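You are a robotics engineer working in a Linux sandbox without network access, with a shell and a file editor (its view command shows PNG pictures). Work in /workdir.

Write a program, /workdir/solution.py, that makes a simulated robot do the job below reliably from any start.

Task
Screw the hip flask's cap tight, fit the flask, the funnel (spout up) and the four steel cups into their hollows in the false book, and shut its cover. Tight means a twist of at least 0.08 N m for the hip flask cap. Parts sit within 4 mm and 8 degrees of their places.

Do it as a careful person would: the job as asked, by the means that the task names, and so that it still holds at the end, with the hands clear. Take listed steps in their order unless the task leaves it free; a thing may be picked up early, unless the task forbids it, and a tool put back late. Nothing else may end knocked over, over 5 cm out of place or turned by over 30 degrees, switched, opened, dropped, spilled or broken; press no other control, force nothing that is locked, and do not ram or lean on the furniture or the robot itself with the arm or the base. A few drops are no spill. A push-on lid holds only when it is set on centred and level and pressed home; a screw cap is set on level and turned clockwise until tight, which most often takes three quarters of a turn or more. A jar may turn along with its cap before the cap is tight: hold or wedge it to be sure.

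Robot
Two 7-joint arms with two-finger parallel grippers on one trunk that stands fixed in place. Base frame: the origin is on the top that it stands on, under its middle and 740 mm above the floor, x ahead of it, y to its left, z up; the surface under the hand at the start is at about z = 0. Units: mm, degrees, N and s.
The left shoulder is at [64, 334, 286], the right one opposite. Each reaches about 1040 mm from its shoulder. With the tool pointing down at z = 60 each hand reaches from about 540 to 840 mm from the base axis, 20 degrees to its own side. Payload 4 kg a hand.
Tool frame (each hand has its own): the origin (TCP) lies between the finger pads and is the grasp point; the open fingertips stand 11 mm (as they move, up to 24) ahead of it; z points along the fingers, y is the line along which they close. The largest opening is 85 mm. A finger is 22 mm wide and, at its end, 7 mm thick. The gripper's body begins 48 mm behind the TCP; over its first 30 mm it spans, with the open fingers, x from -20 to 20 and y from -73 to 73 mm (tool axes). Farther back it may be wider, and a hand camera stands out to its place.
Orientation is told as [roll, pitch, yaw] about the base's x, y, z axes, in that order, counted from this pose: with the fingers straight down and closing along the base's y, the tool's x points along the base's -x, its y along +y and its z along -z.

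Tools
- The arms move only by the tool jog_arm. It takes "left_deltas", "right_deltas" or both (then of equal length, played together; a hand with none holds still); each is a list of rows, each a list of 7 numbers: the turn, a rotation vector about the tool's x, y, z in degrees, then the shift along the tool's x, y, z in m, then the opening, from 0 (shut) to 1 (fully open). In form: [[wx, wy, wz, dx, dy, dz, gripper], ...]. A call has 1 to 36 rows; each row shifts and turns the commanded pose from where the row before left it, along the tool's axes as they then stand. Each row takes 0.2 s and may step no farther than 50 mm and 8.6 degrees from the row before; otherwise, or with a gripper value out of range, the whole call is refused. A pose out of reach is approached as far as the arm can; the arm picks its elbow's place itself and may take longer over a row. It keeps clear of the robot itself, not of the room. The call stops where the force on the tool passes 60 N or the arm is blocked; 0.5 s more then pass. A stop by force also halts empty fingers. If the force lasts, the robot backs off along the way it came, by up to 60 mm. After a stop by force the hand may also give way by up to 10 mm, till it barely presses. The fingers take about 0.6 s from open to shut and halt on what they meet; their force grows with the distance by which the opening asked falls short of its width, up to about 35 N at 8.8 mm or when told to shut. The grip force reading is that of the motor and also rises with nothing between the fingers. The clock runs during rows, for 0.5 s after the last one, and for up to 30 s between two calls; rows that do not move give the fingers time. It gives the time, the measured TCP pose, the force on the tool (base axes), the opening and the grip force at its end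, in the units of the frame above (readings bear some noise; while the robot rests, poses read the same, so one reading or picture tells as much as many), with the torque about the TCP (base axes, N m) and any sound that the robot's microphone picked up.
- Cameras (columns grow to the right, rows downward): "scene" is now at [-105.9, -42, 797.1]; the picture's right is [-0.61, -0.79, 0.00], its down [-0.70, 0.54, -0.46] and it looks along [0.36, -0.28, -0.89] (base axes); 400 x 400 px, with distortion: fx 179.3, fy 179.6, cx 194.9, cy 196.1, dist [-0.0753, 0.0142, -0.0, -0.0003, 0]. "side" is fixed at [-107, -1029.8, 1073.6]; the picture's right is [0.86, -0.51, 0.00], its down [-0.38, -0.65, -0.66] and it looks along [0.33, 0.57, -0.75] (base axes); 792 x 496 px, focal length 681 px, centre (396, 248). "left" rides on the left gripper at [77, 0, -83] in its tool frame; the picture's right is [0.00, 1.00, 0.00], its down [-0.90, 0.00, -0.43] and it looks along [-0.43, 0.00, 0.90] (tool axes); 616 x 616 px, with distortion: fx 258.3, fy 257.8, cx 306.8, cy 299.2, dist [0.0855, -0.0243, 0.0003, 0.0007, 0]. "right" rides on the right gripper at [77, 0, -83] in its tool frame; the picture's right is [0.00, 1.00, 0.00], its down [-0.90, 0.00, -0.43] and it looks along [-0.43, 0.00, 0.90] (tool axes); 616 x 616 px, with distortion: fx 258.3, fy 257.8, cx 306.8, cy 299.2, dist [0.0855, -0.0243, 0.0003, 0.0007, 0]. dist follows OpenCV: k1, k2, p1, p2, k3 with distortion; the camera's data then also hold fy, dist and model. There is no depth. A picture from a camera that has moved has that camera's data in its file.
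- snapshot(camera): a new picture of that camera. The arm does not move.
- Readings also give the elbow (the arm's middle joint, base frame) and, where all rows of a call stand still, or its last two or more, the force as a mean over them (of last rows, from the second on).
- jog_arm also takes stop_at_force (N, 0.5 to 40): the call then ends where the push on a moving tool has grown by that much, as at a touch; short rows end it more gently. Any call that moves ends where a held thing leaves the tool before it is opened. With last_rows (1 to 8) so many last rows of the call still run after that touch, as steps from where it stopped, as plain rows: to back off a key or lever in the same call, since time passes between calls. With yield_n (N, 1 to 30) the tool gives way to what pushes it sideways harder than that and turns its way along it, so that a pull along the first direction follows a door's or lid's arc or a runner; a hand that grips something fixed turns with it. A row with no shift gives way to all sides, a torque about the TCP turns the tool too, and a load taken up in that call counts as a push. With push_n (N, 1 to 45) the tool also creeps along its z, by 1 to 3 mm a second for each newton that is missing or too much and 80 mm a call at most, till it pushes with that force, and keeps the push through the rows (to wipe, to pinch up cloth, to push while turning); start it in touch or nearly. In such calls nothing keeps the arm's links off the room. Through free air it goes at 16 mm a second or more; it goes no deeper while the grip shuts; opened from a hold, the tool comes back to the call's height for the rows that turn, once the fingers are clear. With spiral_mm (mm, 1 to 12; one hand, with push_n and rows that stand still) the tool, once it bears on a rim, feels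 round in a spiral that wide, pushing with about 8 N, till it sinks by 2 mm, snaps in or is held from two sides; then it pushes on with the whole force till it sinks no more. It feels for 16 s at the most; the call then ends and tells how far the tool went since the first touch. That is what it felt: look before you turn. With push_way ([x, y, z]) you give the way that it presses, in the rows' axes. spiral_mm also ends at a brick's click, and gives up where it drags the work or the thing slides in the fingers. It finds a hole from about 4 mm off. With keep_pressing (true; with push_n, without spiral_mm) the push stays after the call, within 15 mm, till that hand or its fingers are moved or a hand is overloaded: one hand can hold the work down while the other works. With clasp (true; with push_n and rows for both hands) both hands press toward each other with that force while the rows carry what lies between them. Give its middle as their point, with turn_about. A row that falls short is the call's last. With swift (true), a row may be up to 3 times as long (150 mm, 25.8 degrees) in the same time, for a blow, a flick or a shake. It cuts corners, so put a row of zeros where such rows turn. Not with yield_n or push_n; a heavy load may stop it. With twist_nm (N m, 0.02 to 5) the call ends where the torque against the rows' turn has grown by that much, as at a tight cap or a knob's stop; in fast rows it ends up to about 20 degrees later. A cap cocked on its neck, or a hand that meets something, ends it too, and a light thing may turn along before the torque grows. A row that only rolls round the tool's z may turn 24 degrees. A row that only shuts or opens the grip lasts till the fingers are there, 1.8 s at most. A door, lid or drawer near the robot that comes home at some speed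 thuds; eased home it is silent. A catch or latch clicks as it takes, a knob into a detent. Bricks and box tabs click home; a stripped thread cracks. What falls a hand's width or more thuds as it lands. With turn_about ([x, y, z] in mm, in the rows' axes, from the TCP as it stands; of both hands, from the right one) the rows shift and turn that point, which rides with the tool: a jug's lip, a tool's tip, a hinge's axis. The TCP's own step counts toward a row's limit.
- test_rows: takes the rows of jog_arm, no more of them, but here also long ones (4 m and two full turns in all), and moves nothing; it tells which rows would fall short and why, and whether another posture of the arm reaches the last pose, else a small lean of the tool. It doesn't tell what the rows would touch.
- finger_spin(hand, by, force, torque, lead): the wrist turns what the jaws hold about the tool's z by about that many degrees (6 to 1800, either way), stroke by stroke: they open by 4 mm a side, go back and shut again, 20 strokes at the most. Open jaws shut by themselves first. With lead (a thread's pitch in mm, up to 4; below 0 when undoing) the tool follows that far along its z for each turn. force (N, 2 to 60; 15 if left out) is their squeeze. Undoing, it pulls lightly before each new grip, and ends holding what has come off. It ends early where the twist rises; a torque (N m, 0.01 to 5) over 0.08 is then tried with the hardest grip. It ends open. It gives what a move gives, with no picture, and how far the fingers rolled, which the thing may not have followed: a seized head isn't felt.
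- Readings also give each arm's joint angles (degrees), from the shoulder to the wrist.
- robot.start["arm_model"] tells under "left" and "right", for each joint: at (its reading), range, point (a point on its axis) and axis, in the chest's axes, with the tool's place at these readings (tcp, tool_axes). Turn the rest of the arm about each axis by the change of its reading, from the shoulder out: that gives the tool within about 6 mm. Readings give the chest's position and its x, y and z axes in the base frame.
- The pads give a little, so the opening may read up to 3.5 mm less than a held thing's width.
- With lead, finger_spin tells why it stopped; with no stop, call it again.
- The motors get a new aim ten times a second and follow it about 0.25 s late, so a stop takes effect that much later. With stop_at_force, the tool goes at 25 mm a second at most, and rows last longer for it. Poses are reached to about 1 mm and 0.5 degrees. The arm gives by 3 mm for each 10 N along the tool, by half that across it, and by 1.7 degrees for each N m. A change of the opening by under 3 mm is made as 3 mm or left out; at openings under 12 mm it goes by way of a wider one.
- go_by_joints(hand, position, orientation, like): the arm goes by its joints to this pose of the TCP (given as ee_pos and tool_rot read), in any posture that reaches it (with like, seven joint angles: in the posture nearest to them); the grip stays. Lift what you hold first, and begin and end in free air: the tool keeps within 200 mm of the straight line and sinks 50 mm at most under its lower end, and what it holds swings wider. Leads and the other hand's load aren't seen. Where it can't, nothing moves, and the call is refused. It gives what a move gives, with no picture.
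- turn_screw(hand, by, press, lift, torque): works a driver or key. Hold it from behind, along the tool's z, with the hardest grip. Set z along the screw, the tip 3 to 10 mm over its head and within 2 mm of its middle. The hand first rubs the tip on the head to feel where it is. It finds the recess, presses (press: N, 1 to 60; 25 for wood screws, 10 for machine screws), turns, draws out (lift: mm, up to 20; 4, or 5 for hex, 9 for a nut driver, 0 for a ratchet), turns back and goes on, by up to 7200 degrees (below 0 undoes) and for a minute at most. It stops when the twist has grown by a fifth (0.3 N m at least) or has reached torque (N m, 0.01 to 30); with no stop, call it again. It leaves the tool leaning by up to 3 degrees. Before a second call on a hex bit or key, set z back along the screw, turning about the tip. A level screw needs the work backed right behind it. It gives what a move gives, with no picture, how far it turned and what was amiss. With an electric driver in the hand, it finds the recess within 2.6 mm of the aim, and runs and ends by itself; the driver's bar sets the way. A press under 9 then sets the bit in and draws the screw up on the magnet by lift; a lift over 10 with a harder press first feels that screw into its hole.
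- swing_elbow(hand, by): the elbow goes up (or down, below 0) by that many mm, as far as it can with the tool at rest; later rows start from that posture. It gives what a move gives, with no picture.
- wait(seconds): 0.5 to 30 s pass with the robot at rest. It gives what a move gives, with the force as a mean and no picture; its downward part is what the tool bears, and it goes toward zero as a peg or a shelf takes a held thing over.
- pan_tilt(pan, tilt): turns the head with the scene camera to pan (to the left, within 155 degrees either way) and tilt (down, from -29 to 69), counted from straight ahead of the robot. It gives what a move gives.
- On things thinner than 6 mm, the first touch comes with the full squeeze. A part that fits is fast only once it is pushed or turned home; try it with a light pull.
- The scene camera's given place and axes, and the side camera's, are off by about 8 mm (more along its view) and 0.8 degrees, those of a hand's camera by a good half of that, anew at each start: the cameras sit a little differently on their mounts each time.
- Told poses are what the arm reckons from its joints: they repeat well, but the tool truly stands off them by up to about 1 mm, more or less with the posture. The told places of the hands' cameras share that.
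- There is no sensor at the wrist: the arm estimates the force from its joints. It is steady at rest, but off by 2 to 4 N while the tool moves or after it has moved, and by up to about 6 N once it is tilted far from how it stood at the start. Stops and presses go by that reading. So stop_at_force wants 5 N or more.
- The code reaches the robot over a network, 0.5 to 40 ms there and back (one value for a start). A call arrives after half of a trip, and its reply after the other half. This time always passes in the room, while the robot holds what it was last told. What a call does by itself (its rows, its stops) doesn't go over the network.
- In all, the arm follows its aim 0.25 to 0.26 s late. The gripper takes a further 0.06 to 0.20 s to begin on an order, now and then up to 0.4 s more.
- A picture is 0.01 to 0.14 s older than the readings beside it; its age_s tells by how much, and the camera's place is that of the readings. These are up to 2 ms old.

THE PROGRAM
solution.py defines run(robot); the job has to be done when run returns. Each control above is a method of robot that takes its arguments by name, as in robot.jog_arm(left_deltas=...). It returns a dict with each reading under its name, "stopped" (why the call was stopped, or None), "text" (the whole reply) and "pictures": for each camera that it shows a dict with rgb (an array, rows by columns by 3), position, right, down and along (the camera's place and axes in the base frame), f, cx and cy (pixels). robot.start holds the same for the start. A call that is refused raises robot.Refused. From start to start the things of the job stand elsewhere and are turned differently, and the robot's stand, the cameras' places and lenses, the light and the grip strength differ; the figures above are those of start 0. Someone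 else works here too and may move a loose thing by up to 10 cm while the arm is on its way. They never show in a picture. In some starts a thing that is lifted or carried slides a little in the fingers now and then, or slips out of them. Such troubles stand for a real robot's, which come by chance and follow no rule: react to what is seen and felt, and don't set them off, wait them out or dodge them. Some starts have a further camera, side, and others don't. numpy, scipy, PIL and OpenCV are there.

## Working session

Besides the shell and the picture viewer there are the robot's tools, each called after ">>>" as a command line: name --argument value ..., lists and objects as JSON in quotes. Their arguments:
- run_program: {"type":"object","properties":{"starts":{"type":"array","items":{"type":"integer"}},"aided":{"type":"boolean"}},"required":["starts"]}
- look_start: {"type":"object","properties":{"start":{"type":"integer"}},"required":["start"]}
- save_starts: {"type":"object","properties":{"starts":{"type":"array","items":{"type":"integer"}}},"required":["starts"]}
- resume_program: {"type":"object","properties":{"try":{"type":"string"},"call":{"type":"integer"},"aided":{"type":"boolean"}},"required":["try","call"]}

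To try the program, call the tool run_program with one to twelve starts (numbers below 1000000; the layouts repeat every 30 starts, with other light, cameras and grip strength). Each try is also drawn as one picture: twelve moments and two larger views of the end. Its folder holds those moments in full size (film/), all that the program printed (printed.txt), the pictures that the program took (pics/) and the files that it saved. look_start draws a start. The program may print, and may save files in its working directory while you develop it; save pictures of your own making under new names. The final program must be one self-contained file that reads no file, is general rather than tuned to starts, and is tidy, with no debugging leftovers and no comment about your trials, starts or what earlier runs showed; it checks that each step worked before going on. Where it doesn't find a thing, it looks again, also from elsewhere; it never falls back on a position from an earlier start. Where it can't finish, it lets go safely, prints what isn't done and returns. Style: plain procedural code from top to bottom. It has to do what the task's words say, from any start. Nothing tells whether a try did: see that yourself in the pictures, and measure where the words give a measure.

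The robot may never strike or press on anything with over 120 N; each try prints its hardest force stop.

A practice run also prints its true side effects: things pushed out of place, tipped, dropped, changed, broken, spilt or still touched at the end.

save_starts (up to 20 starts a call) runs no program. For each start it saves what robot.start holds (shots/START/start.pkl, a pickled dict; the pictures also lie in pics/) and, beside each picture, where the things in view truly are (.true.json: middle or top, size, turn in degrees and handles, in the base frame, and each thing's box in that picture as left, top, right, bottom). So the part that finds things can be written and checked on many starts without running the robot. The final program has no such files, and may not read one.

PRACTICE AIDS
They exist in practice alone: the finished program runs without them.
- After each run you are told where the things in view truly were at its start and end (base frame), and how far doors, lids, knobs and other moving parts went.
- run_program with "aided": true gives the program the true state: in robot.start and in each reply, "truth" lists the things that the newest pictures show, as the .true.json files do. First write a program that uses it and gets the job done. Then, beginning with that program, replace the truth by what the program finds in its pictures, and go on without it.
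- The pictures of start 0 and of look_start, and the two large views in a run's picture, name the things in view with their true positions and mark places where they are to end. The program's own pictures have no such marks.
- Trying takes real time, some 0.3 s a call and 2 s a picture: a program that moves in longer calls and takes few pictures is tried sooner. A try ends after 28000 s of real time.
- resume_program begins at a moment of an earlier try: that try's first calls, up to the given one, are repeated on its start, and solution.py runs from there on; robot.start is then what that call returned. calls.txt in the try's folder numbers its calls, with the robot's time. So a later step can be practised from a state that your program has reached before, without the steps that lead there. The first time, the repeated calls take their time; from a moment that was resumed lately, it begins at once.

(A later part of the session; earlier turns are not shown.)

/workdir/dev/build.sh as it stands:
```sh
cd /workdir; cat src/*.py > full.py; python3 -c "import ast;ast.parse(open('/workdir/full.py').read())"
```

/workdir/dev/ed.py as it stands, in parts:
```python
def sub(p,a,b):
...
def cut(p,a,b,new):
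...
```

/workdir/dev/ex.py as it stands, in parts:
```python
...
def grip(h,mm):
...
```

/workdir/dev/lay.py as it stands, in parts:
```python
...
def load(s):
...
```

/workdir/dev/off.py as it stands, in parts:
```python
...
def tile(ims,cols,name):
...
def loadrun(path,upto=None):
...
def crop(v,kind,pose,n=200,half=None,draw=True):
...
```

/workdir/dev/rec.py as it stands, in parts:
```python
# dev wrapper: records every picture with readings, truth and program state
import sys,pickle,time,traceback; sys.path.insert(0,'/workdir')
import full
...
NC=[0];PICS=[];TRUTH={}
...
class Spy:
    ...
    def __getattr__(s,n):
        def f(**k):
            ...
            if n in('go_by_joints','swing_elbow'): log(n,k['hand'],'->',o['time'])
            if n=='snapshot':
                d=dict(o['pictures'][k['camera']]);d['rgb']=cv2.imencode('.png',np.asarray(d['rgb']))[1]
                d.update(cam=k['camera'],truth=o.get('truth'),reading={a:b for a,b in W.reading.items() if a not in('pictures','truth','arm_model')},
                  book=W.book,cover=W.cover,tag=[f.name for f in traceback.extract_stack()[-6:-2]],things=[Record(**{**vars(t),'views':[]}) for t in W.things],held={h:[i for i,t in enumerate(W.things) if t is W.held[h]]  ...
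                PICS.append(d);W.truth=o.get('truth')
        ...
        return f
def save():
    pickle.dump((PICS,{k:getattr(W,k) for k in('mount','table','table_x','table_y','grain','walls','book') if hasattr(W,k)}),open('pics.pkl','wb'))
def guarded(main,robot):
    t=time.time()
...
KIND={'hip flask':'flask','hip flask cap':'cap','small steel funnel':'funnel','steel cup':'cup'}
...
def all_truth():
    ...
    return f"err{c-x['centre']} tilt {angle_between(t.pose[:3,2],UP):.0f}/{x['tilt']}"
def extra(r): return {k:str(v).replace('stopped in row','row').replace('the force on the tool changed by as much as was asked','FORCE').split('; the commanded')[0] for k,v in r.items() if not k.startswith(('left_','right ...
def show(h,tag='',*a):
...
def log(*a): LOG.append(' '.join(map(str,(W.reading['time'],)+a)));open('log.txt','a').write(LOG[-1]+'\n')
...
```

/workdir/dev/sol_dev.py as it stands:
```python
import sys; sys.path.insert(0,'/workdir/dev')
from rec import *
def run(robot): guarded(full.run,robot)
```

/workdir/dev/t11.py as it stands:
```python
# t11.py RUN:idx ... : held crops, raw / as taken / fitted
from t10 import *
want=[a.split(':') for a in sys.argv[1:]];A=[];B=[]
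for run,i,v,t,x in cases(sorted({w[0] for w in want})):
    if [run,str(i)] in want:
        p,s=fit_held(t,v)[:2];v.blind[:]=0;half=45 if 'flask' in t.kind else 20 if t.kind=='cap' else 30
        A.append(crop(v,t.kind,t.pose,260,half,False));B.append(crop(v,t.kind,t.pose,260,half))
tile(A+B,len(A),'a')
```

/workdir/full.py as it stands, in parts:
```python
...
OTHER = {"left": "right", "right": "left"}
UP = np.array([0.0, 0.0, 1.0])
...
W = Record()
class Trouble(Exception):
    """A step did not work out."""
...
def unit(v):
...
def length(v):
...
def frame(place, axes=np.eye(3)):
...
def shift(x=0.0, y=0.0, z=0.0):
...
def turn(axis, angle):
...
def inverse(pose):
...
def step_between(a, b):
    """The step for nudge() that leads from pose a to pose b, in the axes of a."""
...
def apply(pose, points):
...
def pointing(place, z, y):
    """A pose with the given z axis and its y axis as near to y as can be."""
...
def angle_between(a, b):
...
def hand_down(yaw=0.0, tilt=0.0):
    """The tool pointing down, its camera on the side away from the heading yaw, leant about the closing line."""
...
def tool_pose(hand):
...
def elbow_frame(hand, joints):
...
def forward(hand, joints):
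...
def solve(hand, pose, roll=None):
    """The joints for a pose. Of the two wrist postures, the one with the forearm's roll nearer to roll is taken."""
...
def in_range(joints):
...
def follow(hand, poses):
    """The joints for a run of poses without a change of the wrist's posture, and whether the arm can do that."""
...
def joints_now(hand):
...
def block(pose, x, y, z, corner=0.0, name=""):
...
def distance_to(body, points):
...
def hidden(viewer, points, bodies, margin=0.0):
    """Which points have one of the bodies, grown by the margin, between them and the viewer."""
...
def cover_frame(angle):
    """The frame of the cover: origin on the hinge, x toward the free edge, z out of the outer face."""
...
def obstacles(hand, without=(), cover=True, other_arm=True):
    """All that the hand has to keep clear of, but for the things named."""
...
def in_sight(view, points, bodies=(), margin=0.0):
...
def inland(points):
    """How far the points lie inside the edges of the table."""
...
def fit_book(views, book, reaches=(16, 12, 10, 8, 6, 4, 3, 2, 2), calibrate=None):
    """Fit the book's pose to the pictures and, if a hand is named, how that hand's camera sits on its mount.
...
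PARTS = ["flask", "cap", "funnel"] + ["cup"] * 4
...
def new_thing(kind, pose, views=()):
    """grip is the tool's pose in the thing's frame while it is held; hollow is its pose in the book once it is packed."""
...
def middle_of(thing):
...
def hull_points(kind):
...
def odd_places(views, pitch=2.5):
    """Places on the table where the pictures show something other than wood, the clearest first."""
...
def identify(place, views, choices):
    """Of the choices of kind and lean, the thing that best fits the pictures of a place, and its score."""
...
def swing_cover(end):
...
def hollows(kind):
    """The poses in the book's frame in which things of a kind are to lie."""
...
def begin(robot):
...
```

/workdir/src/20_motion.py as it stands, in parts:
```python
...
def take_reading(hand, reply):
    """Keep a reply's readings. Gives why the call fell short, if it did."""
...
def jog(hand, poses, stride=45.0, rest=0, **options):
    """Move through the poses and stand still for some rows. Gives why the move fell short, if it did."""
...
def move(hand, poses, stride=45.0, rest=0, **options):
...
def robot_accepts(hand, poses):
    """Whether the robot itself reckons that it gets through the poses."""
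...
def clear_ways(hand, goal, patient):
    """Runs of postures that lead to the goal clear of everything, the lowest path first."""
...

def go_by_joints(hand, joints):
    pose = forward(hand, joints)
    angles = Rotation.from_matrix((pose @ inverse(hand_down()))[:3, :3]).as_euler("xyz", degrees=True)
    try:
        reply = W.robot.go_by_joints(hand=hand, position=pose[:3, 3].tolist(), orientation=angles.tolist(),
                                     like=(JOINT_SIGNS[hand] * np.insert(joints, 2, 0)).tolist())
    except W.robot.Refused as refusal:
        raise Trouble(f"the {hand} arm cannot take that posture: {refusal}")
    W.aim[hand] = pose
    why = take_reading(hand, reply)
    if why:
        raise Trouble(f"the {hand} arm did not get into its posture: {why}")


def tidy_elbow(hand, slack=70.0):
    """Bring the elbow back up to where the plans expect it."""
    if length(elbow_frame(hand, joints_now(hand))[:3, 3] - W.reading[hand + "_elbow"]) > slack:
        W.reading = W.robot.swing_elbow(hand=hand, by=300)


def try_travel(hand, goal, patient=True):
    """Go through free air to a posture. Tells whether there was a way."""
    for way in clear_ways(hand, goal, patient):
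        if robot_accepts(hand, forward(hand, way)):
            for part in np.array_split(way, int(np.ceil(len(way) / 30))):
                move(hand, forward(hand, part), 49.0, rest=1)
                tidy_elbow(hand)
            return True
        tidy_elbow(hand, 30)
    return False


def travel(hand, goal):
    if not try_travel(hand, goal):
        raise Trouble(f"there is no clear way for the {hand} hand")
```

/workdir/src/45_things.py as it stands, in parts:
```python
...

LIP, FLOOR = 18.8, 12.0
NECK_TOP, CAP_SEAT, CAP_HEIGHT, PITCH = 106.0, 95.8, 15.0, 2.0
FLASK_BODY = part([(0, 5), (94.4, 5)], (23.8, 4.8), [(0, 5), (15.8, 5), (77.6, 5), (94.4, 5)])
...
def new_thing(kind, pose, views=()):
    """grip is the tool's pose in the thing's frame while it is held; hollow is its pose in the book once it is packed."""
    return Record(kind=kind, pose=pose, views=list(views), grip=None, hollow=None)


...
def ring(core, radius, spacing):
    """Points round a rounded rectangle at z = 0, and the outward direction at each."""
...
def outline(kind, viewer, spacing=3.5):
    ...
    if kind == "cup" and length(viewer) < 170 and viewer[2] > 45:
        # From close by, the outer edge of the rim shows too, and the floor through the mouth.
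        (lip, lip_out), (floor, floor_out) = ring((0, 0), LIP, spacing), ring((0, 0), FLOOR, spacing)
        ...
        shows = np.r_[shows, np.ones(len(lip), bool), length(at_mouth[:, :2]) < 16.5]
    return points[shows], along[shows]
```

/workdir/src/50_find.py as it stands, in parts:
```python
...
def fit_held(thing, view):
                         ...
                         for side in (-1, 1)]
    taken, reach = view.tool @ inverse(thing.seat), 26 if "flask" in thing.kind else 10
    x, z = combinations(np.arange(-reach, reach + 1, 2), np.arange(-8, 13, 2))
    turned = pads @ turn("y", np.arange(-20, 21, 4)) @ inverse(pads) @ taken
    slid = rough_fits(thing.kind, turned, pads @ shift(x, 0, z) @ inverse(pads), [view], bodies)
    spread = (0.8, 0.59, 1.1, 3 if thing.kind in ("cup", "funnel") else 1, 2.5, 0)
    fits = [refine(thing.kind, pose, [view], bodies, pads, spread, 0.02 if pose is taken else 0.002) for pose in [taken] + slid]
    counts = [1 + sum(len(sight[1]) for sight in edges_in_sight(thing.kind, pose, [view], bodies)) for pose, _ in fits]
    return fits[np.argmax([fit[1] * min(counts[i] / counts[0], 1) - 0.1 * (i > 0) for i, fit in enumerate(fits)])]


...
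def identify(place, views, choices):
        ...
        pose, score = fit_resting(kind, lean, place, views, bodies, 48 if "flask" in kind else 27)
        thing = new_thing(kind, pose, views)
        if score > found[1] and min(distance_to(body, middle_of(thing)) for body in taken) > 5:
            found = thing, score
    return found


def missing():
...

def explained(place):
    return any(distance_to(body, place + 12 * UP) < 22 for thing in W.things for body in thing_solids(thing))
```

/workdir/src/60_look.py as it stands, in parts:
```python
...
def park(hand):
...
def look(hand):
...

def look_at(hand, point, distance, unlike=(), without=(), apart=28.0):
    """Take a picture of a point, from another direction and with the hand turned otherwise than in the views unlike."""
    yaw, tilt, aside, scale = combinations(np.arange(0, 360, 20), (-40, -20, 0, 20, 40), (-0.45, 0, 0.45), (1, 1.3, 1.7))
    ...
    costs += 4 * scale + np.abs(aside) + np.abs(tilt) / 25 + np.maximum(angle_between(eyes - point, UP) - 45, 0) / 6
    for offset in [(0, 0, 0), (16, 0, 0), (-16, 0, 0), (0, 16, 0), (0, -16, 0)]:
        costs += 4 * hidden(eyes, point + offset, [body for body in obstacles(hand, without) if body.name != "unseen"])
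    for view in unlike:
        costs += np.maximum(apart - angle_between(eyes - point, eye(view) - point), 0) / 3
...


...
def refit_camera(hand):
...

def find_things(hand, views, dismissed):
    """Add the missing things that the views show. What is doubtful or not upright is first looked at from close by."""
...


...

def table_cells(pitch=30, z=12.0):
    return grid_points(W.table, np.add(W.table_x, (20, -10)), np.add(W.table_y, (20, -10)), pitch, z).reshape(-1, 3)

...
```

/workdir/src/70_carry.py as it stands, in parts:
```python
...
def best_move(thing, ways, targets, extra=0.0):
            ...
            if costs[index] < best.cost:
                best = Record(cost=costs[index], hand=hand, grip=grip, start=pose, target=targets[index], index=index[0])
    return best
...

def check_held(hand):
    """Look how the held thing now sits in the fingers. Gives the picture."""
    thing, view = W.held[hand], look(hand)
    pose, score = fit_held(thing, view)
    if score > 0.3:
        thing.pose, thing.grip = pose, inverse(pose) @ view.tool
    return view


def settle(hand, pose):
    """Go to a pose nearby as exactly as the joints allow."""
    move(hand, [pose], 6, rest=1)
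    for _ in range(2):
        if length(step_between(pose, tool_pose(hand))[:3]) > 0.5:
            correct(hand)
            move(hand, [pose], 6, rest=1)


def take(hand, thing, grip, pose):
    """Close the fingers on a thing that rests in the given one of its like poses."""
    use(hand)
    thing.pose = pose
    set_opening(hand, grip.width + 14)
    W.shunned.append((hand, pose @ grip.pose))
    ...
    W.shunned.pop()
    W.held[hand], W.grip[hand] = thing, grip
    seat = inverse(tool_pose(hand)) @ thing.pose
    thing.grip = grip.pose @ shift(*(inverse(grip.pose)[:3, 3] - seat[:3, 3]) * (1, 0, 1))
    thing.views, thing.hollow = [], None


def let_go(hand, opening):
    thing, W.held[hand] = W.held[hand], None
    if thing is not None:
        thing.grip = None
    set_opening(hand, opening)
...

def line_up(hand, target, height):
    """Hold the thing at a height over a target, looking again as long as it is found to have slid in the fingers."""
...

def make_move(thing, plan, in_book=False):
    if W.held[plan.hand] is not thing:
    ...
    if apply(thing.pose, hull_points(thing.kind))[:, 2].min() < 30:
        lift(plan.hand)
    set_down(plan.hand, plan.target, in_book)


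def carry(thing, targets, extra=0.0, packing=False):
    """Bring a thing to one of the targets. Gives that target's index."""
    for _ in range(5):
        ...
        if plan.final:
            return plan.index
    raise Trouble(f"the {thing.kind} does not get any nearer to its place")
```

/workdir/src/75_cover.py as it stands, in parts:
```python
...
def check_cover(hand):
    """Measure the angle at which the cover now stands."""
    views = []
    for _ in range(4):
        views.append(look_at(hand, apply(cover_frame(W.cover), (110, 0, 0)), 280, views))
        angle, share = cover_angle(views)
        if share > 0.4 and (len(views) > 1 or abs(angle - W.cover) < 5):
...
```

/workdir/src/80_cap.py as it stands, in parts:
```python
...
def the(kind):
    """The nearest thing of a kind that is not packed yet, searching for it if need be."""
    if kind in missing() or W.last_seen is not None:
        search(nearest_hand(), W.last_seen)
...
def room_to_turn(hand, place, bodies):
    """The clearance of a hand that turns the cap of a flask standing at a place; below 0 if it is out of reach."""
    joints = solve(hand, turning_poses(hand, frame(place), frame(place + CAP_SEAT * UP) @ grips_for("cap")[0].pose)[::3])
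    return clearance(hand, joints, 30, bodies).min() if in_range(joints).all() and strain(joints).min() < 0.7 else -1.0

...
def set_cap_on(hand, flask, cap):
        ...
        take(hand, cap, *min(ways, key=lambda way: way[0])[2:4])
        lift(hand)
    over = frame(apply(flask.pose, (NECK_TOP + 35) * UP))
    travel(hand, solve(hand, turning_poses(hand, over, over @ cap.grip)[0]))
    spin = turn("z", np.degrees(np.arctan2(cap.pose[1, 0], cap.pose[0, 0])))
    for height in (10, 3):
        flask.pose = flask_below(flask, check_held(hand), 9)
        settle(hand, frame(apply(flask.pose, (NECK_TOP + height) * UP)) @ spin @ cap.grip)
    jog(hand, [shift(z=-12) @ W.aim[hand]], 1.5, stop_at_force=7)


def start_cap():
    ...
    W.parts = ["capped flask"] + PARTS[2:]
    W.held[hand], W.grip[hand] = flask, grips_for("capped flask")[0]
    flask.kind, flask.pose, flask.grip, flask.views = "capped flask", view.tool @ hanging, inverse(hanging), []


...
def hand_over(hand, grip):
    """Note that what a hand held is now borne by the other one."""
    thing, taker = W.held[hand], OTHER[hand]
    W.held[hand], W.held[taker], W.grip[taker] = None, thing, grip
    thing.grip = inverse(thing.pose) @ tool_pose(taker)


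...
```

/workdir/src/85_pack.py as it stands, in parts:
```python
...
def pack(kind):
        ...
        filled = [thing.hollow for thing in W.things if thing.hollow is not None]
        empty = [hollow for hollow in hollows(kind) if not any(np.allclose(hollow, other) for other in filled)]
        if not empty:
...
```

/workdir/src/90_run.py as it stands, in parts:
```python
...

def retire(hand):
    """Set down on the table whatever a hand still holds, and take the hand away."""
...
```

```bash
cd /workdir/dev && python3 - <<'EOF'
from ed import *
cut('45_things.py','        # From close by, the outer','    return points[shows]','''        # From close by, the cup's floor shows through its mouth.
        floor, out = ring((0, 0), 11.9, spacing)
        at_mouth = floor + (viewer - floor) * 35.5 / (viewer[2] - 1.5)
        points, along = np.vstack([points, floor + 1.5 * UP]), np.vstack([along, np.cross(UP, out)])
        shows = np.r_[shows, length(at_mouth[:, :2]) < 16.5]
''')
sub('45_things.py','LIP, FLOOR = 18.8, 12.0\n','')
sub('45_things.py','''    """grip is the tool's pose in the thing's frame while it is held; hollow is its pose in the book once it is packed."""
    return Record(kind=kind, pose=pose, views=list(views), grip=None, hollow=None)''','''    """While a thing is held, grip is the tool's pose in its frame, and first_grip what that was when the fingers shut.

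    hollow is its pose in the book once it is packed.
    """
    return Record(kind=kind, pose=pose, views=list(views), grip=None, first_grip=None, slides=0, hollow=None)''')
sub('50_find.py','inverse(thing.seat)','inverse(thing.first_grip)')
sub('50_find.py','[view], bodies)\n    spread = (0.8','[view], bodies, 5)\n    spread = (0.8')
sub('50_find.py','''    return fits[np.argmax([fit[1] * min(counts[i] / counts[0], 1) - 0.1 * (i > 0) for''','''    doubt = 0.25 if thing.kind == "cap" else 0.1
    return fits[np.argmax([fit[1] * min(counts[i] / counts[0], 1) - doubt * (i > 0) for''')
sub('/workdir/dev/t10.py','t.seat=','t.first_grip=')
cut('70_carry.py','def check_held','def settle','''def check_held(hand):
    """Look how the held thing now sits in the fingers. Gives the picture.

    A small thing that has slid is not fitted anywhere before it has been set down and gripped anew.
    """
    thing, view = W.held[hand], look(hand)
    pose, score = fit_held(thing, view)
    if score > 0.3:
        thing.pose, thing.grip = pose, inverse(pose) @ view.tool
    slide = step_between(thing.first_grip @ shift(z=16), thing.grip @ shift(z=16))
    slid = score < 0.37 or length(slide[:3]) > 2.5 or length(slide[3:]) > 7
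    if slid and W.grip[hand].packs and "flask" not in thing.kind and thing.slides < 3:
        W.grip[hand].packs, thing.slides = False, thing.slides + 1
    return view


def note_grip(hand, thing, grip, tool):
    """Note that a hand holds a thing; tool is the tool's pose in the thing's frame."""
    W.held[hand], W.grip[hand] = thing, Record(**vars(grip))
    thing.grip, thing.first_grip, thing.views, thing.hollow = tool, tool, [], None


''')
sub('70_carry.py','''    W.held[hand], W.grip[hand] = thing, grip
    seat = inverse(tool_pose(hand)) @ thing.pose
    thing.grip = grip.pose @ shift(*(inverse(grip.pose)[:3, 3] - seat[:3, 3]) * (1, 0, 1))
    thing.views, thing.hollow = [], None
''','''    seat = inverse(tool_pose(hand)) @ thing.pose
    note_grip(hand, thing, grip, grip.pose @ shift(*(inverse(grip.pose)[:3, 3] - seat[:3, 3]) * (1, 0, 1)))
''')
sub('80_cap.py','''    W.held[hand], W.grip[hand] = flask, grips_for("capped flask")[0]
    flask.kind, flask.pose, flask.grip, flask.views = "capped flask", view.tool @ hanging, inverse(hanging), []
''','''    flask.kind, flask.pose = "capped flask", view.tool @ hanging
    note_grip(hand, flask, grips_for(flask.kind)[0], inverse(hanging))
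''')
sub('80_cap.py','''    thing, taker = W.held[hand], OTHER[hand]
    W.held[hand], W.held[taker], W.grip[taker] = None, thing, grip
    thing.grip = inverse(thing.pose) @ tool_pose(taker)
''','''    thing, W.held[hand] = W.held[hand], None
    note_grip(OTHER[hand], thing, grip, inverse(thing.pose) @ tool_pose(OTHER[hand]))
''')
sub('80_cap.py','''    joints = solve(hand, turning_poses(hand, frame(place), frame(place + CAP_SEAT * UP) @ grips_for("cap")[0].pose)[::3])
''','''    poses = turning_poses(hand, frame(place), frame(place + CAP_SEAT * UP) @ grips_for("cap")[0].pose)[::3]
    joints = solve(hand, np.vstack([poses, shift(z=75) @ poses]))
''')
sub('60_look.py','''def look_at(hand, point, distance, unlike=(), without=(), apart=28.0):
    """Take a picture of a point, from another direction and with the hand turned otherwise than in the views unlike."""''',
'''def look_at(hand, point, distance, unlike=(), apart=28.0, face=UP):
    """Take a picture of a point on a face, from another direction and with the hand turned otherwise than in the views unlike."""''')
sub('60_look.py','''    for offset in [(0, 0, 0), (16, 0, 0), (-16, 0, 0), (0, 16, 0), (0, -16, 0)]:
        costs += 4 * hidden(eyes, point + offset, [body for body in obstacles(hand, without) if body.name != "unseen"])
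''','''    costs += 60 * np.maximum(0.4 - unit(eyes - point) @ face, 0)
    for around in apply(pointing(point, face, (0.6, 0.8, 0.1)), [(0, 0, 0), (16, 0, 0), (-16, 0, 0), (0, 16, 0), (0, -16, 0)]):
        costs += 4 * hidden(eyes, around, [body for body in obstacles(hand) if body.name != "unseen"])
''')
sub('75_cover.py','''    views = []
    for _ in range(4):
        views.append(look_at(hand, apply(cover_frame(W.cover), (110, 0, 0)), 280, views))
''','''    views, face = [], cover_frame(W.cover)[:3, 2] * (1 if W.cover < 80 else -1)
    for _ in range(4):
        views.append(look_at(hand, apply(cover_frame(W.cover), (110, 0, 0)) + 6 * face, 280, views, face=face))
''')
sub('20_motion.py','''    if not try_travel(hand, goal):''','''    if not in_range(goal) or not try_travel(hand, goal):''')
# recorder: whole state per picture, every call's readings, true slides
sub('/workdir/dev/rec.py',"            if n=='snapshot':\n","""            if 'left_elbow' in o:
                CALLS.append((NC[0],n,{a:b for a,b in o.items() if a not in('pictures','text','arm_model')},{h:W.held[h] and W.held[h].kind for h in OTHER}));slides(o)
            if n=='snapshot':
""")
sub('/workdir/dev/rec.py',"mount=dict(W.mount),grips=dict(W.grip))","mount=dict(W.mount),grips=copy.deepcopy(W.grip),call=NC[0],\n                  state=copy.deepcopy({a:b for a,b in vars(W).items() if a not in('robot','reading','things','held','book_views','truth')}))")
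sub('/workdir/dev/rec.py',"import sys,pickle","import copy,sys,pickle")
sub('/workdir/dev/rec.py',"NC=[0];","CALLS=[];NC=[0];")
sub('/workdir/dev/rec.py',"def save():\n","def save():\n    pickle.dump(CALLS,open('calls.pkl','wb'))\n")
sub('/workdir/dev/rec.py',"'stopped in','arm_model'","'stopped in','arm_model','hardest','stops so'")
open('/workdir/dev/rec.py','a').write('''
REL={}
def slides(o):
    for h in OTHER:
        t=W.held[h]
        if t is None or o[h+'_finger_force']<8: REL.pop(h,None);continue
        T=frame(o[h+'_ee_pos'],Rotation.from_euler('xyz',o[h+'_tool_rot'],degrees=True).as_matrix())@hand_down()
        X=[x for x in o.get('truth') or [] if KIND.get(x['name'])==t.kind.split()[-1]]
        if not X: continue
        x=min(X,key=lambda x:length(T[:3,3]-x['centre']));r=np.r_[apply(inverse(T),x['centre']),x['tilt']-angle_between((T@inverse(t.first_grip))[:3,2],UP)]
        if h in REL and (length(r[:3]-REL[h][:3])>2.5 or abs(r[3]-REL[h][3])>4): log('SLIDE',t.kind,r-REL[h],'down',-T[2,:3],'w',o[h+'_width'])
        REL[h]=r
def revive(run,idx,robot):
    d=pickle.load(open(f'/workdir/runs/{run}/pics.pkl','rb'))[0][idx]
    full.begin(Record(start=d['reading']));vars(W).update(d['state']);W.robot=robot;W.things=d['things']
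    W.held={h:(W.things[d['held'][h][0]] if d['held'][h] else None) for h in OTHER}
''')
EOF
sh build.sh; cat > ../solution.py <<'EOF'
import sys; sys.path.insert(0,'/workdir/dev')
from rec import *
def tr(name): return [(t['centre'],t['tilt'],t['yaw']) for t in W.reading['truth'] if name in t['name']][:1]
def main(robot):
    begin(robot);find_workplace();h='left';use(h)
    W.things=all_truth()
    def J(tag): print(tag,W.reading['time'],np.int32(W.reading[h+'_joint angles']),step_between(W.aim[h],tool_pose(h)))
    J('before');go_by_joints(h,joints_now(h));J('same pose')
    for q in ((-20,250,260,0),(-70,250,260,120),(-20,450,230,-100)):
        g=solve(h,shift(*W.shoulder[h][:2])@turn('z',q[0])@shift(q[1],0,q[2])@hand_down(q[3]))
        if abs(g[5])>160: continue
        t=time.time();go_by_joints(h,g);J(f'hop {np.int32(g)} {time.time()-t:.1f}')
    print(W.reading['text'][:200])
    f=[t for t in W.things if t.kind=='funnel'][0]
    p=plan_carry(f,W.book@np.array(hollows('funnel')),packing=True);take(h,f,p.grip,p.start);lift(h)
    travel(h,follow(h,shift(z=[0,LIFT])@p.target@f.grip)[0][1]);check_held(h)
    for off,push in (((0,0),5),((2,0),5),((0,2),3),((-2,0),8),((0,-2.5),5)):
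        line_up(h,p.target,18);tool=p.target@f.grip@shift(*off);settle(h,shift(z=14)@tool)
        jog(h,[shift(z=-2)@tool],3,stop_at_force=6);up=tool_pose(h)[2,3]-tool[2,3]
        print(off,'stop',round(up,1),W.reading[h+'_wrist_force'],tr('funnel'))
        if up>3.5:
            t0=W.reading['time'];jog(h,[W.aim[h]],rest=1,push_n=push,spiral_mm=3);W.aim[h]=tool_pose(h)
            print('   spiral',round(W.reading['time']-t0,1),step_between(p.target@f.grip,tool_pose(h))[:3],extra(W.reading),tr('funnel'),tr('false book'))
        move(h,[shift(z=16)@W.aim[h]],4);check_held(h)
def run(robot): guarded(main,robot)
EOF
```

```text
(no output)
```

>>> run_program --starts '[14]' --aided true

```text
start 14: the program ran to its end; ended at 101 s after 73 calls; force stops 0; side effects: wk funnel is still touched; picture: runs/028_start14/film.png
truly, at the start (base frame, mm): false book middle [262.0, 65.0, 24.0], turned -42.0 degrees; hip flask middle [398.0, 174.0, 53.0], turned 18.0 degrees; small steel funnel middle [520.0, 264.0, 19.0], turned -41.0 degrees; steel cup middle [450.0, 288.0, 18.0], turned 46.0 degrees; steel cup middle [376.0, 274.0, 18.0], turned 26.0 degrees; steel cup middle [84.0, -57.0, 18.0], turned -54.0 degrees; hip flask cap middle [587.0, 324.0, 8.0], turned -101.0 degrees
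truly, at the end (base frame, mm): false book middle [262.0, 65.0, 24.0], turned -42.0 degrees; hip flask middle [398.0, 174.0, 53.0], turned 18.0 degrees; small steel funnel middle [288.0, 140.0, 44.0], turned -99.0 degrees; steel cup middle [450.0, 288.0, 18.0], turned 46.0 degrees; steel cup middle [376.0, 274.0, 18.0], turned 26.0 degrees; steel cup middle [84.0, -57.0, 18.0], turned -54.0 degrees; hip flask cap middle [587.0, 324.0, 8.0], turned -101.0 degrees; book cover middle [137.0, 177.0, 94.0], turned to 150.0 degrees (shut 0.0, open 150.0)
truly, parts that move: book cover turns from 0 (shut) to 150 (open) degrees: 150 at the start, 150 to 150 on the way, 150 at the end
before 23.0 [ 41   6 -30 132   4  42  44] [ 0.1 -0.4  1.  -0.1 -0.1 -0.2]
same pose 26.0 [ 68   4  -1 133   0  42  50] [ 0.1  0.3 -0.3 -0.1 -0.   0.1]
hop [-70  -4 120   0  64  60] 1.6 27.8 [ 66  -4  -2 120   0  64  60] [-0.5 -0.2  0.1 -0.1  0.1 -0.1]
hop [-19  23  91   0  64 -80] 5.9 35.6 [ 20  23   1  92   0  64 -79] [ 0.5  0.  -0.  -0.  -0.2 -0.1]
time: 35.6
left_ee_pos: [483.1, 176.5, 230.0]
left_tool_rot: [0.0, -0.2, -119.9]
left_wrist_force: [-0.3, -2.2, -0.3]
left_wrist_torque: [0.37, -0.09, -0.14]
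left_width: 85.1
left_finger_force: 0.1
le
(0, 0) stop 0.8 [0.5, 0.9, 1.0] [([290.0, 143.0, 25.0], 1, -92.0)]
(2, 0) stop 11.1 [-1.1, -0.8, -0.4] [([291.0, 142.0, 36.0], 2, -93.0)]
   spiral 4.6 [-4.4  0.6 -2.1] {'stopped': 'row 2 (left hand): it sank and bears again, or is held from two sides', 'the left tool went since the first touch': '[-3.9, -3.1, -7.5]'} [([288.0, 140.0, 28.0], 11, -94.0)] [([262.0, 65.0, 24.0], 0, -42.0)]
(0, 2) stop 11.7 [0.6, 0.4, 0.5] [([291.0, 141.0, 36.0], 7, -96.0)]
   spiral 6.6 [-4.2  0.9 -2.5] {'stopped': 'row 2 (left hand): it sank and bears again, or is held from two sides', 'the left tool went since the first touch': '[-3.4, -0.7, -8.3]'} [([288.0, 141.0, 28.0], 8, -97.0)] [([262.0, 65.0, 24.0], 0, -42.0)]
(-2, 0) stop 3.0 [1.0, -0.7, 0.2] [([288.0, 142.0, 27.0], 8, -97.0)]
(0, -2.5) stop 13.0 [1.4, 0.7, 0.2] [([289.0, 144.0, 37.0], 7, -98.0)]
   spiral 5.0 [-4.2  0.9 -2.3] {'stopped': 'row 2 (left hand): it sank and bears again, or is held from two sides', 'the left tool went since the first touch': '[-2.0, -3.6, -9.1]'} [([288.0, 141.0, 28.0], 9, -99.0)] [([262.0, 65.0, 24.0], 0, -42.0)]
real 127 sim 101.4
```

```bash
cd /workdir/dev
cat > /tmp/a.py <<'EOF'
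import sys; sys.path.insert(0,'/workdir/dev')
from off import *
V=loadrun('027_start14',18);W.things=[];W.parts=PARTS
U=V[:3]+V[9:18]
P=odd_places(U);print(len(P),np.int32(P[:24,:2]).tolist())
for p in (np.array([398,174,0.]),np.array([711,626,0.]),np.array([104,196,0.])):
    t,s=identify(p,U,[('flask',0),('cup',0)]);print(t.kind,t.pose[:3,3],s,[V.index(v) if 0 else [i for i,u in enumerate(V) if u is v][0] for v in t.views],inland(t.pose[:3,3]))
    globals().setdefault('ims',[]).extend([crop(v,t.kind,t.pose,220) for v in t.views[:2]])
tile(ims,6,'a')
EOF
python3 /tmp/a.py
```

```text
48 [[116, 179], [460, 301], [519, 259], [386, 287], [258, 232], [66, -61], [711, 626], [586, 330], [91, 112], [363, 260], [97, -44], [63, 15], [368, 169], [122, 211], [319, 200], [417, 175], [5, 312], [412, 115], [6, 161], [95, 50], [813, 519], [214, 211], [115, 360], [-9, 61]]
flask [396.9 174.2  -0. ] 0.7126464050320547 [0, 10, 13, 11] 157.9016287709609
flask [723.5 673.    0. ] 0.5409647488433404 [12, 13] -29.336592637757576
cup [105.6 196.5   0. ] 0.49405225177952766 [14, 17, 11] 307.9304194490121
```

View /workdir/v/a.png

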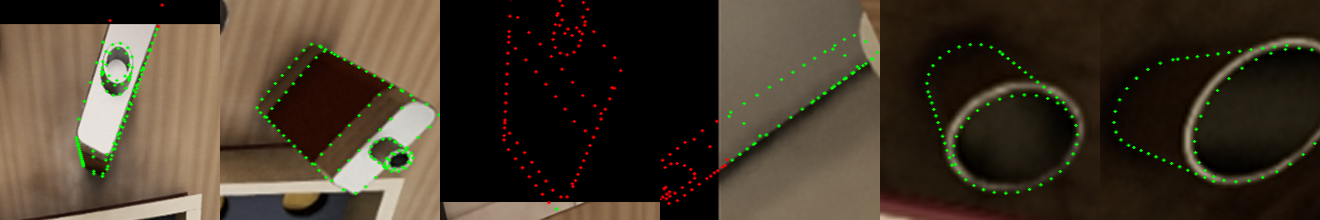

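```bash
cd /workdir/dev && python3 - <<'EOF'
from ed import *
sub('50_find.py','''        thing = new_thing(kind, pose, views)
        if score > found[1] and min(distance_to(body, middle_of(thing)) for body in taken) > 5:
            found = thing, score
''','''        thing = new_thing(kind, pose, [view for view in views if in_sight(view, apply(pose, hull_points(kind)), view.screens).mean() > 0.6])
        room = min(inland(middle_of(thing)), *(distance_to(body, middle_of(thing)) for body in taken))
        if score > found[1] and thing.views and room > 5:
            found = thing, score
''')
cut('60_look.py','def find_things','def table_cells','''def find_things(hand, views, dismissed, least):
    """Add the missing things that the views show. What is doubtful or not upright is first looked at from close by."""
    places, doubtful = odd_places(views)[:30], []
    every = [(kind, lean) for kind in sorted(set(W.parts)) for lean in LEANS[kind]]
    for choices in ([(kind, 0) for kind in ("cup", "funnel", "cap")], [(kind, lean) for kind, lean in every if "flask" in kind],
                    [(kind, lean) for kind, lean in every if "flask" not in kind and lean]):
        for place in places:
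            if not explained(place) and any(kind in missing() for kind, _ in choices):
                thing, score = identify(place, views, choices)
                if score > least - 0.05 and thing.kind in missing():
                    plain = thing.kind != "cap" and (thing.pose[2, 2] > 0.9 or "flask" in thing.kind)
                    if plain and score > 0.55 and len(thing.views) > 1:
                        W.things.append(thing)
                    else:
                        doubtful.append((score, thing))
    for score, thing in sorted(doubtful, key=lambda found: -found[0]):
        place = middle_of(thing)
        if thing.kind in missing() and not explained(place * (1, 1, 0), 4) and all(length(place - other) > 20 for other in dismissed):
            dismissed.append(place)
            thing, score = identify(place * (1, 1, 0), close_views(hand, place, 1 if score > 0.6 else 2) + views, every)
            if score > least and thing.kind in missing():
                W.things.append(thing)


def search(hand, near=None):
    """Find the missing things: near a place if one is given, then all over the table, then under the cover."""
    cells = table_cells()
    x, y, _ = apply(inverse(W.book), cells).T
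    under_cover = cells[(x < -100) & (x > -260) & (np.abs(y) < 130)]
    W.clutter = [block(W.table, W.table_x, W.table_y, (0, 115 if any("flask" in kind for kind in missing()) else 40), name="unseen")]
    use(hand)
    views, dismissed = [view for view in W.book_views if not W.things], []
    rounds = [(cells, 60), (cells, 5), (under_cover, 3)]
    for area, least_gain in rounds if near is None else [(cells[length(cells - near) < 170], 8)] + rounds:
        if not missing():
            break
        if area is under_cover and W.cover > 100:
            swing_cover(COVER_UPRIGHT)
            use(hand)
            dismissed = []
        survey(hand, area, views, least_gain)
        refit_camera(hand)
        find_things(hand, views, dismissed, 0.4 if area is under_cover else 0.45)
    W.clutter = []


''')
sub('50_find.py','''def explained(place):
    return any(distance_to(body, place + 12 * UP) < 22 for''','''def explained(place, within=22):
    return any(distance_to(body, place + 12 * UP) < within for''')
sub('80_cap.py','if kind in missing() or W.last_seen is not None:','if kind in missing() or W.clutter or W.last_seen is not None:')
cut('20_motion.py','def go_by_joints','def travel','''def go_by_joints(hand, joints):
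    """Go to exactly this posture. Tells whether the robot agreed to."""
    pose = forward(hand, joints)
    angles = Rotation.from_matrix((pose @ inverse(hand_down()))[:3, :3]).as_euler("xyz", degrees=True)
    try:
        reply = W.robot.go_by_joints(hand=hand, position=pose[:3, 3].tolist(), orientation=angles.tolist(),
                                     like=(JOINT_SIGNS[hand] * np.insert(joints, 2, 0)).tolist())
    except W.robot.Refused:
        return False
    W.aim[hand] = pose
    why = take_reading(hand, reply)
    if why:
        raise Trouble(f"the {hand} arm did not get into its posture: {why}")
    return True


def tidy_elbow(hand, slack=70.0):
    """Bring the elbow back up to where the plans expect it."""
    if length(elbow_frame(hand, joints_now(hand))[:3, 3] - W.reading[hand + "_elbow"]) > slack:
        W.reading = W.robot.swing_elbow(hand=hand, by=300)


def try_travel(hand, goal, patient=True):
    """Go through free air to a posture. Tells whether there was a way.

    Rows leave the elbow free to stray, so with the elbow near the wall the arm goes by its joints, in short hops.
    """
    for way in clear_ways(hand, goal, patient):
        if robot_accepts(hand, forward(hand, way)):
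            near_wall = distance_to(W.walls[0], elbow_frame(hand, way)[:, :3, 3]).min() < 270
            for part in np.array_split(way, int(np.ceil(len(way) / (8 if near_wall else 30)))):
                if not (near_wall and go_by_joints(hand, part[-1])):
                    move(hand, forward(hand, part), 49.0, rest=1)
                    tidy_elbow(hand)
            return True
        tidy_elbow(hand, 30)
    return False


''')
cut('70_carry.py','def line_up','def make_move','''def line_up(hand, target, in_book):
    """Hold the thing just over a target, looking again as long as it is found to have slid. Gives the last picture."""
    thing, view, before = W.held[hand], check_held(hand), None
    for _ in range(4):
        cost = grip_costs(hand, thing.kind, target[None], held_grip(hand), grip_obstacles(hand, thing), 2, -2.0)[0][0]
        if np.isinf(cost) or in_book and not W.grip[hand].packs:
            raise Trouble(f"the {thing.kind} has slid in the fingers")
        if before is not None and length(step_between(before, thing.grip)) < 6:
            break
        before = thing.grip
        move(hand, [shift(z=18) @ target @ thing.grip], 12, rest=1)
        view = check_held(hand)
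    return view


def lower(hand, tool, overshoot):
    """Go straight down to a pose, but stop at a light touch. Tells whether the tool got there."""
    jog(hand, [shift(z=-overshoot) @ tool], 3, stop_at_force=6)
    return tool_pose(hand)[2, 3] < tool[2, 3] + 2 + overshoot


def feel_into_hollow(hand, hollow):
    """Lower the held thing into a hollow, trying a little to all sides where it meets the rim. Tells whether it went in."""
    thing = W.held[hand]
    for offsets in ([(0, 0), (1.3, 0), (-1.3, 0)], [(0, 0), (0, 1.3), (0, -1.3)], [(2.4, 0), (-2.4, 0), *product((1.5, -1.5), repeat=2)]):
        book, count, _ = fit_book([line_up(hand, W.book @ hollow, True)], W.book, (4, 3, 2))
        tool = (book if count > 40 else W.book) @ hollow @ thing.grip
        for x, y in offsets:
            moved = frame(x * np.cross(UP, tool[:3, 1]) + y * tool[:3, 1]) @ tool
            settle(hand, shift(z=14.5) @ moved)
            if lower(hand, moved, 2):
                return True
            move(hand, [shift(z=4) @ W.aim[hand]], 4)
    return False


def set_down(hand, target, in_book):
    """Bring the held thing over a target, line it up, lower it till it bears, and let go."""
    thing, hollow = W.held[hand], inverse(W.book) @ target
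    W.shunned.append((hand, target @ thing.grip))
    travel(hand, follow(hand, shift(z=[0, LIFT]) @ target @ thing.grip)[0][1])
    if not in_book:
        line_up(hand, target, False)
    if not (feel_into_hollow(hand, hollow) if in_book else lower(hand, target @ thing.grip, 4)):
        W.grip[hand].packs = False
        raise Trouble(f"the {thing.kind} does not go down into its place")
    W.shunned.pop()
    thing.pose, thing.hollow = (W.book @ hollow, hollow) if in_book else (target, None)
    let_go(hand, W.grip[hand].width + (5 if in_book else 9))
    if not in_book:
        check_resting(hand, thing)


''')
sub('70_carry.py','''    """Bring a thing to one of the targets. Gives that target's index."""''','''    """Bring a thing to one of the targets."""''')
sub('70_carry.py','            return plan.index\n','            return\n')
sub('70_carry.py',', target=targets[index], index=index[0])',', target=targets[index])')
sub('70_carry.py','''        lift(plan.hand)
    set_down(''','''        lift(plan.hand)
    if in_book and not W.grip[plan.hand].packs:
        raise Trouble(f"the {thing.kind} has slid in the fingers")
    set_down(''')
cut('85_pack.py','        empty = [hollow','\n\n\n' if 0 else '', '''        empty = [hollow for hollow in hollows(kind) if not any(np.allclose(hollow[:3, 3], other[:3, 3]) for other in filled)]
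        if not empty:
            return
        carry(the(kind), W.book @ np.array(empty), packing=True)


''')
sub('85_pack.py','np.allclose(hollow[:3, 3], other[:3, 3]) for other in filled','length(hollow[:3, 3] - other[:3, 3]) < 20 for other in filled')
sub('80_cap.py','''        flask.pose = flask_below(flask, check_held(hand), 9)
''','''        flask.pose = flask_below(flask, check_held(hand), 9)
        if not W.grip[hand].packs:
            raise Trouble("the cap has slid in the fingers")
''')
sub('80_cap.py','''        lift(hand)
    over = frame(apply(flask.pose, (NECK_TOP + 35) * UP))
    travel(hand, solve(hand, turning_poses(hand, over, over @ cap.grip)[0]))''','''        lift(hand)
    over = frame(apply(flask.pose, (NECK_TOP + 35) * UP))
    travel(hand, solve(hand, turning_poses(hand, over, over @ cap.first_grip)[0]))''')
cut('90_run.py','def retire','', '''def empty_hand(hand):
    """Set down on the table whatever a hand holds."""
    thing = W.held[hand]
    if thing is not None:
        plan = best_move(thing, ways_to_take(thing), relay_poses(thing, [(0, hand, held_grip(hand))])[0])
        if np.isinf(plan.cost):
            raise Trouble(f"there is nowhere to put the {thing.kind}")
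        set_down(hand, plan.target, False)


def retire(hand):
    """Let go safely and take the hand away."""
    back_off()
    try:
        empty_hand(hand)
    except Trouble:
        if W.held[hand] is not None and inland(W.aim[hand][:3, 3]) > 40:
            jog(hand, [shift(z=-W.aim[hand][2, 3]) @ W.aim[hand]], 4, stop_at_force=6)
            let_go(hand, W.grip[hand].width + 9)
    park(hand)


def run(robot):
    begin(robot)
    troubles, least_undone = [], len(undone())
    while undone() and len(troubles) < 16 and max(map(troubles.count, troubles), default=0) < 6:
        try:
            if troubles:
                back_off()
                for hand in OTHER if troubles.count(troubles[-1]) % 2 == 0 else ():
                    empty_hand(hand)
            do_job()
        except (Trouble, robot.Refused) as trouble:
            print(f"At {W.reading['time']:.0f} s: {trouble}.")
            troubles = troubles * (len(undone()) >= least_undone) + [str(trouble)]
            least_undone = min(least_undone, len(undone()))
    for hand in sorted(OTHER, key=lambda hand: W.held[hand] is not None) if W.table is not None else ():
        try:
            retire(hand)
        except (Trouble, robot.Refused) as trouble:
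            print(f"At the end: {trouble}.")
    print("Not done: " + "; ".join(undone()) + "." if undone() else "The job is done.")
''')
EOF
grep -n "def carry" -A16 ../src/70_carry.py
```

```text
327:def carry(thing, targets, extra=0.0, packing=False):
328-    """Bring a thing to one of the targets."""
329-    for _ in range(5):
330-        plan = plan_carry(thing, targets, extra, packing)
331-        if abs(plan.cover - W.cover) > 20:
332-            swing_cover(plan.cover)
333-        if W.held[OTHER[plan.hand]] is None:
334-            park(OTHER[plan.hand])
335-        make_move(thing, plan, packing and plan.final)
336-        if plan.final:
337-            return
338-    raise Trouble(f"the {thing.kind} does not get any nearer to its place")
339-
340-
```

```bash
cd /workdir && sh dev/build.sh && python3 -m pyflakes full.py 2>&1 | head; cat > dev/names.py <<'EOF'
# undefined / unused top-level names and long lines in full.py
import ast,builtins,sys,symtable
src=open('/workdir/full.py').read();top=symtable.symtable(src,'f','exec')
defined={s.get_name() for s in top.get_symbols() if s.is_assigned() or s.is_imported() or s.is_namespace()};used=set()
def walk(t):
    for s in t.get_symbols():
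        if s.is_referenced() and (s.is_global() or t is top):
            used.add(s.get_name())
            if s.get_name() not in defined and not hasattr(builtins,s.get_name()): print('UNDEFINED',t.get_name(),s.get_name())
    for c in t.get_children(): walk(c)
walk(top);print('unused',sorted(defined-used-{'run'}),'lines',src.count('\n'),'long',sum(len(l)>130 for l in src.split('\n')))
EOF
python3 dev/names.py; tail -12 src/85_pack.py; cp dev/sol_dev.py solution.py
```

```text
python3.13: No module named pyflakes
unused [] lines 2042 long 14


def pack(kind):
    """Fill all the hollows for a kind of thing."""
    while True:
        filled = [thing.hollow for thing in W.things if thing.hollow is not None]
        empty = [hollow for hollow in hollows(kind) if not any(length(hollow[:3, 3] - other[:3, 3]) < 20 for other in filled)]
        if not empty:
            return
        carry(the(kind), W.book @ np.array(empty), packing=True)
```

>>> run_program --starts '[3,0,14,7]' --aided true

```text
start 3: the program ran to its end; ended at 603 s after 433 calls; force stops 0; side effects: none; picture: runs/029_start3/film.png
truly, at the start (base frame, mm): false book middle [351.0, -331.0, 24.0], turned -132.0 degrees; hip flask middle [683.0, -646.0, 53.0], turned 156.0 degrees; small steel funnel middle [532.0, -551.0, 19.0], turned 14.0 degrees; steel cup middle [253.0, -513.0, 18.0], turned -19.0 degrees; steel cup middle [357.0, -668.0, 18.0], turned 86.0 degrees; steel cup middle [177.0, -203.0, 18.0], turned -23.0 degrees; steel cup middle [173.0, -454.0, 18.0], turned -130.0 degrees; hip flask cap middle [438.0, -543.0, 8.0], turned -114.0 degrees; book cover middle [464.0, -206.0, 94.0], turned to 150.0 degrees (shut 0.0, open 150.0)
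truly, at the end (base frame, mm): false book middle [345.0, -338.0, 24.0], turned -132.0 degrees; hip flask middle [337.0, -292.0, 16.0], turned -132.0 degrees; small steel funnel middle [422.0, -366.0, 25.0], turned 4.0 degrees; steel cup middle [296.0, -355.0, 24.0], turned 105.0 degrees; steel cup middle [336.0, -391.0, 24.0], turned 90.0 degrees; steel cup middle [376.0, -426.0, 24.0], turned -108.0 degrees; steel cup middle [255.0, -319.0, 24.0], turned -121.0 degrees; hip flask cap middle [375.0, -325.0, 16.0], turned 48.0 degrees
truly, parts that move: book cover turns from 0 (shut) to 150 (open) degrees: 150 at the start, -0 to 150 on the way, -0 at the end
At 509 s: the book has been moved.
The job is done.
real 758 sim 603.3

start 0: the program ran to its end; ended at 869 s after 741 calls; force stops 0; side effects: none; picture: runs/029_start0/film.png
truly, at the start (base frame, mm): false book middle [253.0, -363.0, 24.0], turned 132.0 degrees; hip flask middle [402.0, -581.0, 53.0], turned 138.0 degrees; small steel funnel middle [264.0, -544.0, 19.0], turned 124.0 degrees; steel cup middle [380.0, -655.0, 18.0], turned -179.0 degrees; steel cup middle [510.0, -587.0, 18.0], turned 32.0 degrees; steel cup middle [32.0, -166.0, 18.0], turned -54.0 degrees; steel cup middle [218.0, -184.0, 18.0], turned -63.0 degrees; hip flask cap middle [452.0, -644.0, 8.0], turned 30.0 degrees; book cover middle [365.0, -488.0, 94.0], turned to 150.0 degrees (shut 0.0, open 150.0)
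truly, at the end (base frame, mm): false book middle [253.0, -363.0, 24.0], turned 132.0 degrees; hip flask middle [697.0, -428.0, 53.0], turned -62.0 degrees; small steel funnel middle [264.0, -544.0, 19.0], turned 124.0 degrees; steel cup middle [380.0, -655.0, 18.0], turned -179.0 degrees; steel cup middle [510.0, -587.0, 18.0], turned 32.0 degrees; steel cup middle [32.0, -166.0, 18.0], turned -54.0 degrees; steel cup middle [218.0, -184.0, 18.0], turned -63.0 degrees; hip flask cap middle [697.0, -428.0, 104.0], turned -6.0 degrees
truly, parts that move: book cover turns from 0 (shut) to 150 (open) degrees: 150 at the start, 89.9 to 150 on the way, 89.9 at the end
At 170 s: the flask has slipped out of the fingers.
At 338 s: the capped flask has slipped out of the fingers.
At 448 s: the capped flask does not get any nearer to its place.
At 547 s: the capped flask does not get any nearer to its place.
At 636 s: the capped flask has slipped out of the fingers.
At 750 s: the capped flask does not get any nearer to its place.
At 805 s: the capped flask does not go down into its place.
At 813 s: the capped flask does not go down into its place.
At 819 s: the capped flask does not go down into its place.
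At 828 s: the capped flask does not go down into its place.
At 834 s: the capped flask does not go down into its place.
At 842 s: the capped flask does not go down into its place.
Not done: a cup is not in its hollow; a funnel is not in its hollow; a cup is not in its hollow; a cup is not in its hollow; a cup is not in its hollow; a capped flask is not in its hollow; the cover is not shut.
real 1100 sim 868.5

start 14: the program ran to its end; ended at 646 s after 413 calls; force stops 0; side effects: none; picture: runs/029_start14/film.png
truly, at the start (base frame, mm): false book middle [262.0, 65.0, 24.0], turned -42.0 degrees; hip flask middle [398.0, 174.0, 53.0], turned 18.0 degrees; small steel funnel middle [520.0, 264.0, 19.0], turned -41.0 degrees; steel cup middle [450.0, 288.0, 18.0], turned 46.0 degrees; steel cup middle [376.0, 274.0, 18.0], turned 26.0 degrees; steel cup middle [84.0, -57.0, 18.0], turned -54.0 degrees; hip flask cap middle [587.0, 324.0, 8.0], turned -101.0 degrees
truly, at the end (base frame, mm): false book middle [265.0, 63.0, 24.0], turned -41.0 degrees; hip flask middle [217.0, 55.0, 16.0], turned -41.0 degrees; small steel funnel middle [291.0, 140.0, 25.0], turned -7.0 degrees; steel cup middle [317.0, 53.0, 24.0], turned -10.0 degrees; steel cup middle [282.0, 13.0, 24.0], turned 29.0 degrees; steel cup middle [246.0, -28.0, 24.0], turned 59.0 degrees; hip flask cap middle [251.0, 94.0, 16.0], turned 139.0 degrees
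truly, parts that move: book cover turns from 0 (shut) to 150 (open) degrees: 150 at the start, -0 to 150 on the way, -0 at the end
At 334 s: the capped flask has slipped out of the fingers.
At 389 s: the funnel has slipped out of the fingers.
The job is done.
real 741 sim 646.2

start 7: the program ran to its end; ended at 556 s after 382 calls; force stops 0; side effects: none; picture: runs/029_start7/film.png
truly, at the start (base frame, mm): false book middle [523.0, -479.0, 24.0], turned -18.0 degrees; hip flask middle [644.0, -656.0, 10.0], turned 69.0 degrees; small steel funnel middle [442.0, -734.0, 19.0], turned -126.0 degrees; steel cup middle [435.0, -619.0, 18.0], turned 51.0 degrees; steel cup middle [726.0, -597.0, 18.0], turned 35.0 degrees; steel cup middle [141.0, -508.0, 18.0], turned 130.0 degrees; steel cup middle [118.0, -255.0, 18.0], turned -142.0 degrees; hip flask cap middle [551.0, -755.0, 9.0], turned 84.0 degrees; book cover middle [363.0, -427.0, 94.0], turned to 150.0 degrees (shut 0.0, open 150.0)
truly, at the end (base frame, mm): false book middle [523.0, -479.0, 24.0], turned -18.0 degrees; hip flask middle [617.0, -743.0, 53.0], turned 114.0 degrees; small steel funnel middle [442.0, -734.0, 19.0], turned -126.0 degrees; steel cup middle [435.0, -619.0, 18.0], turned 51.0 degrees; steel cup middle [726.0, -597.0, 18.0], turned 35.0 degrees; steel cup middle [141.0, -508.0, 18.0], turned 130.0 degrees; steel cup middle [118.0, -255.0, 18.0], turned -142.0 degrees; hip flask cap middle [615.0, -744.0, 114.0], turned -50.0 degrees
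truly, parts that move: book cover turns from 0 (shut) to 150 (open) degrees: 150 at the start, 92 to 150 on the way, 92 at the end
At 368 s: the cap has not caught on the thread.
At 368 s: there is no way to move the flask.
At 369 s: there is no way to move the flask.
At 420 s: the cap has slid in the fingers.
At 461 s: the cap has not caught on the thread.
At 535 s: the cap has not caught on the thread.
At 536 s: there is no way to move the flask.
At 537 s: there is no way to move the flask.
At 538 s: there is nowhere to put the cap.
At 539 s: there is no way to move the flask.
At 540 s: there is no way to move the flask.
Not done: the cap is not tight; a cup is not in its hollow; a cup is not in its hollow; a cup is not in its hollow; a cup is not in its hollow; a funnel is not in its hollow; a flask is not in its hollow; the cover is not shut.
real 694 sim 556.2
```

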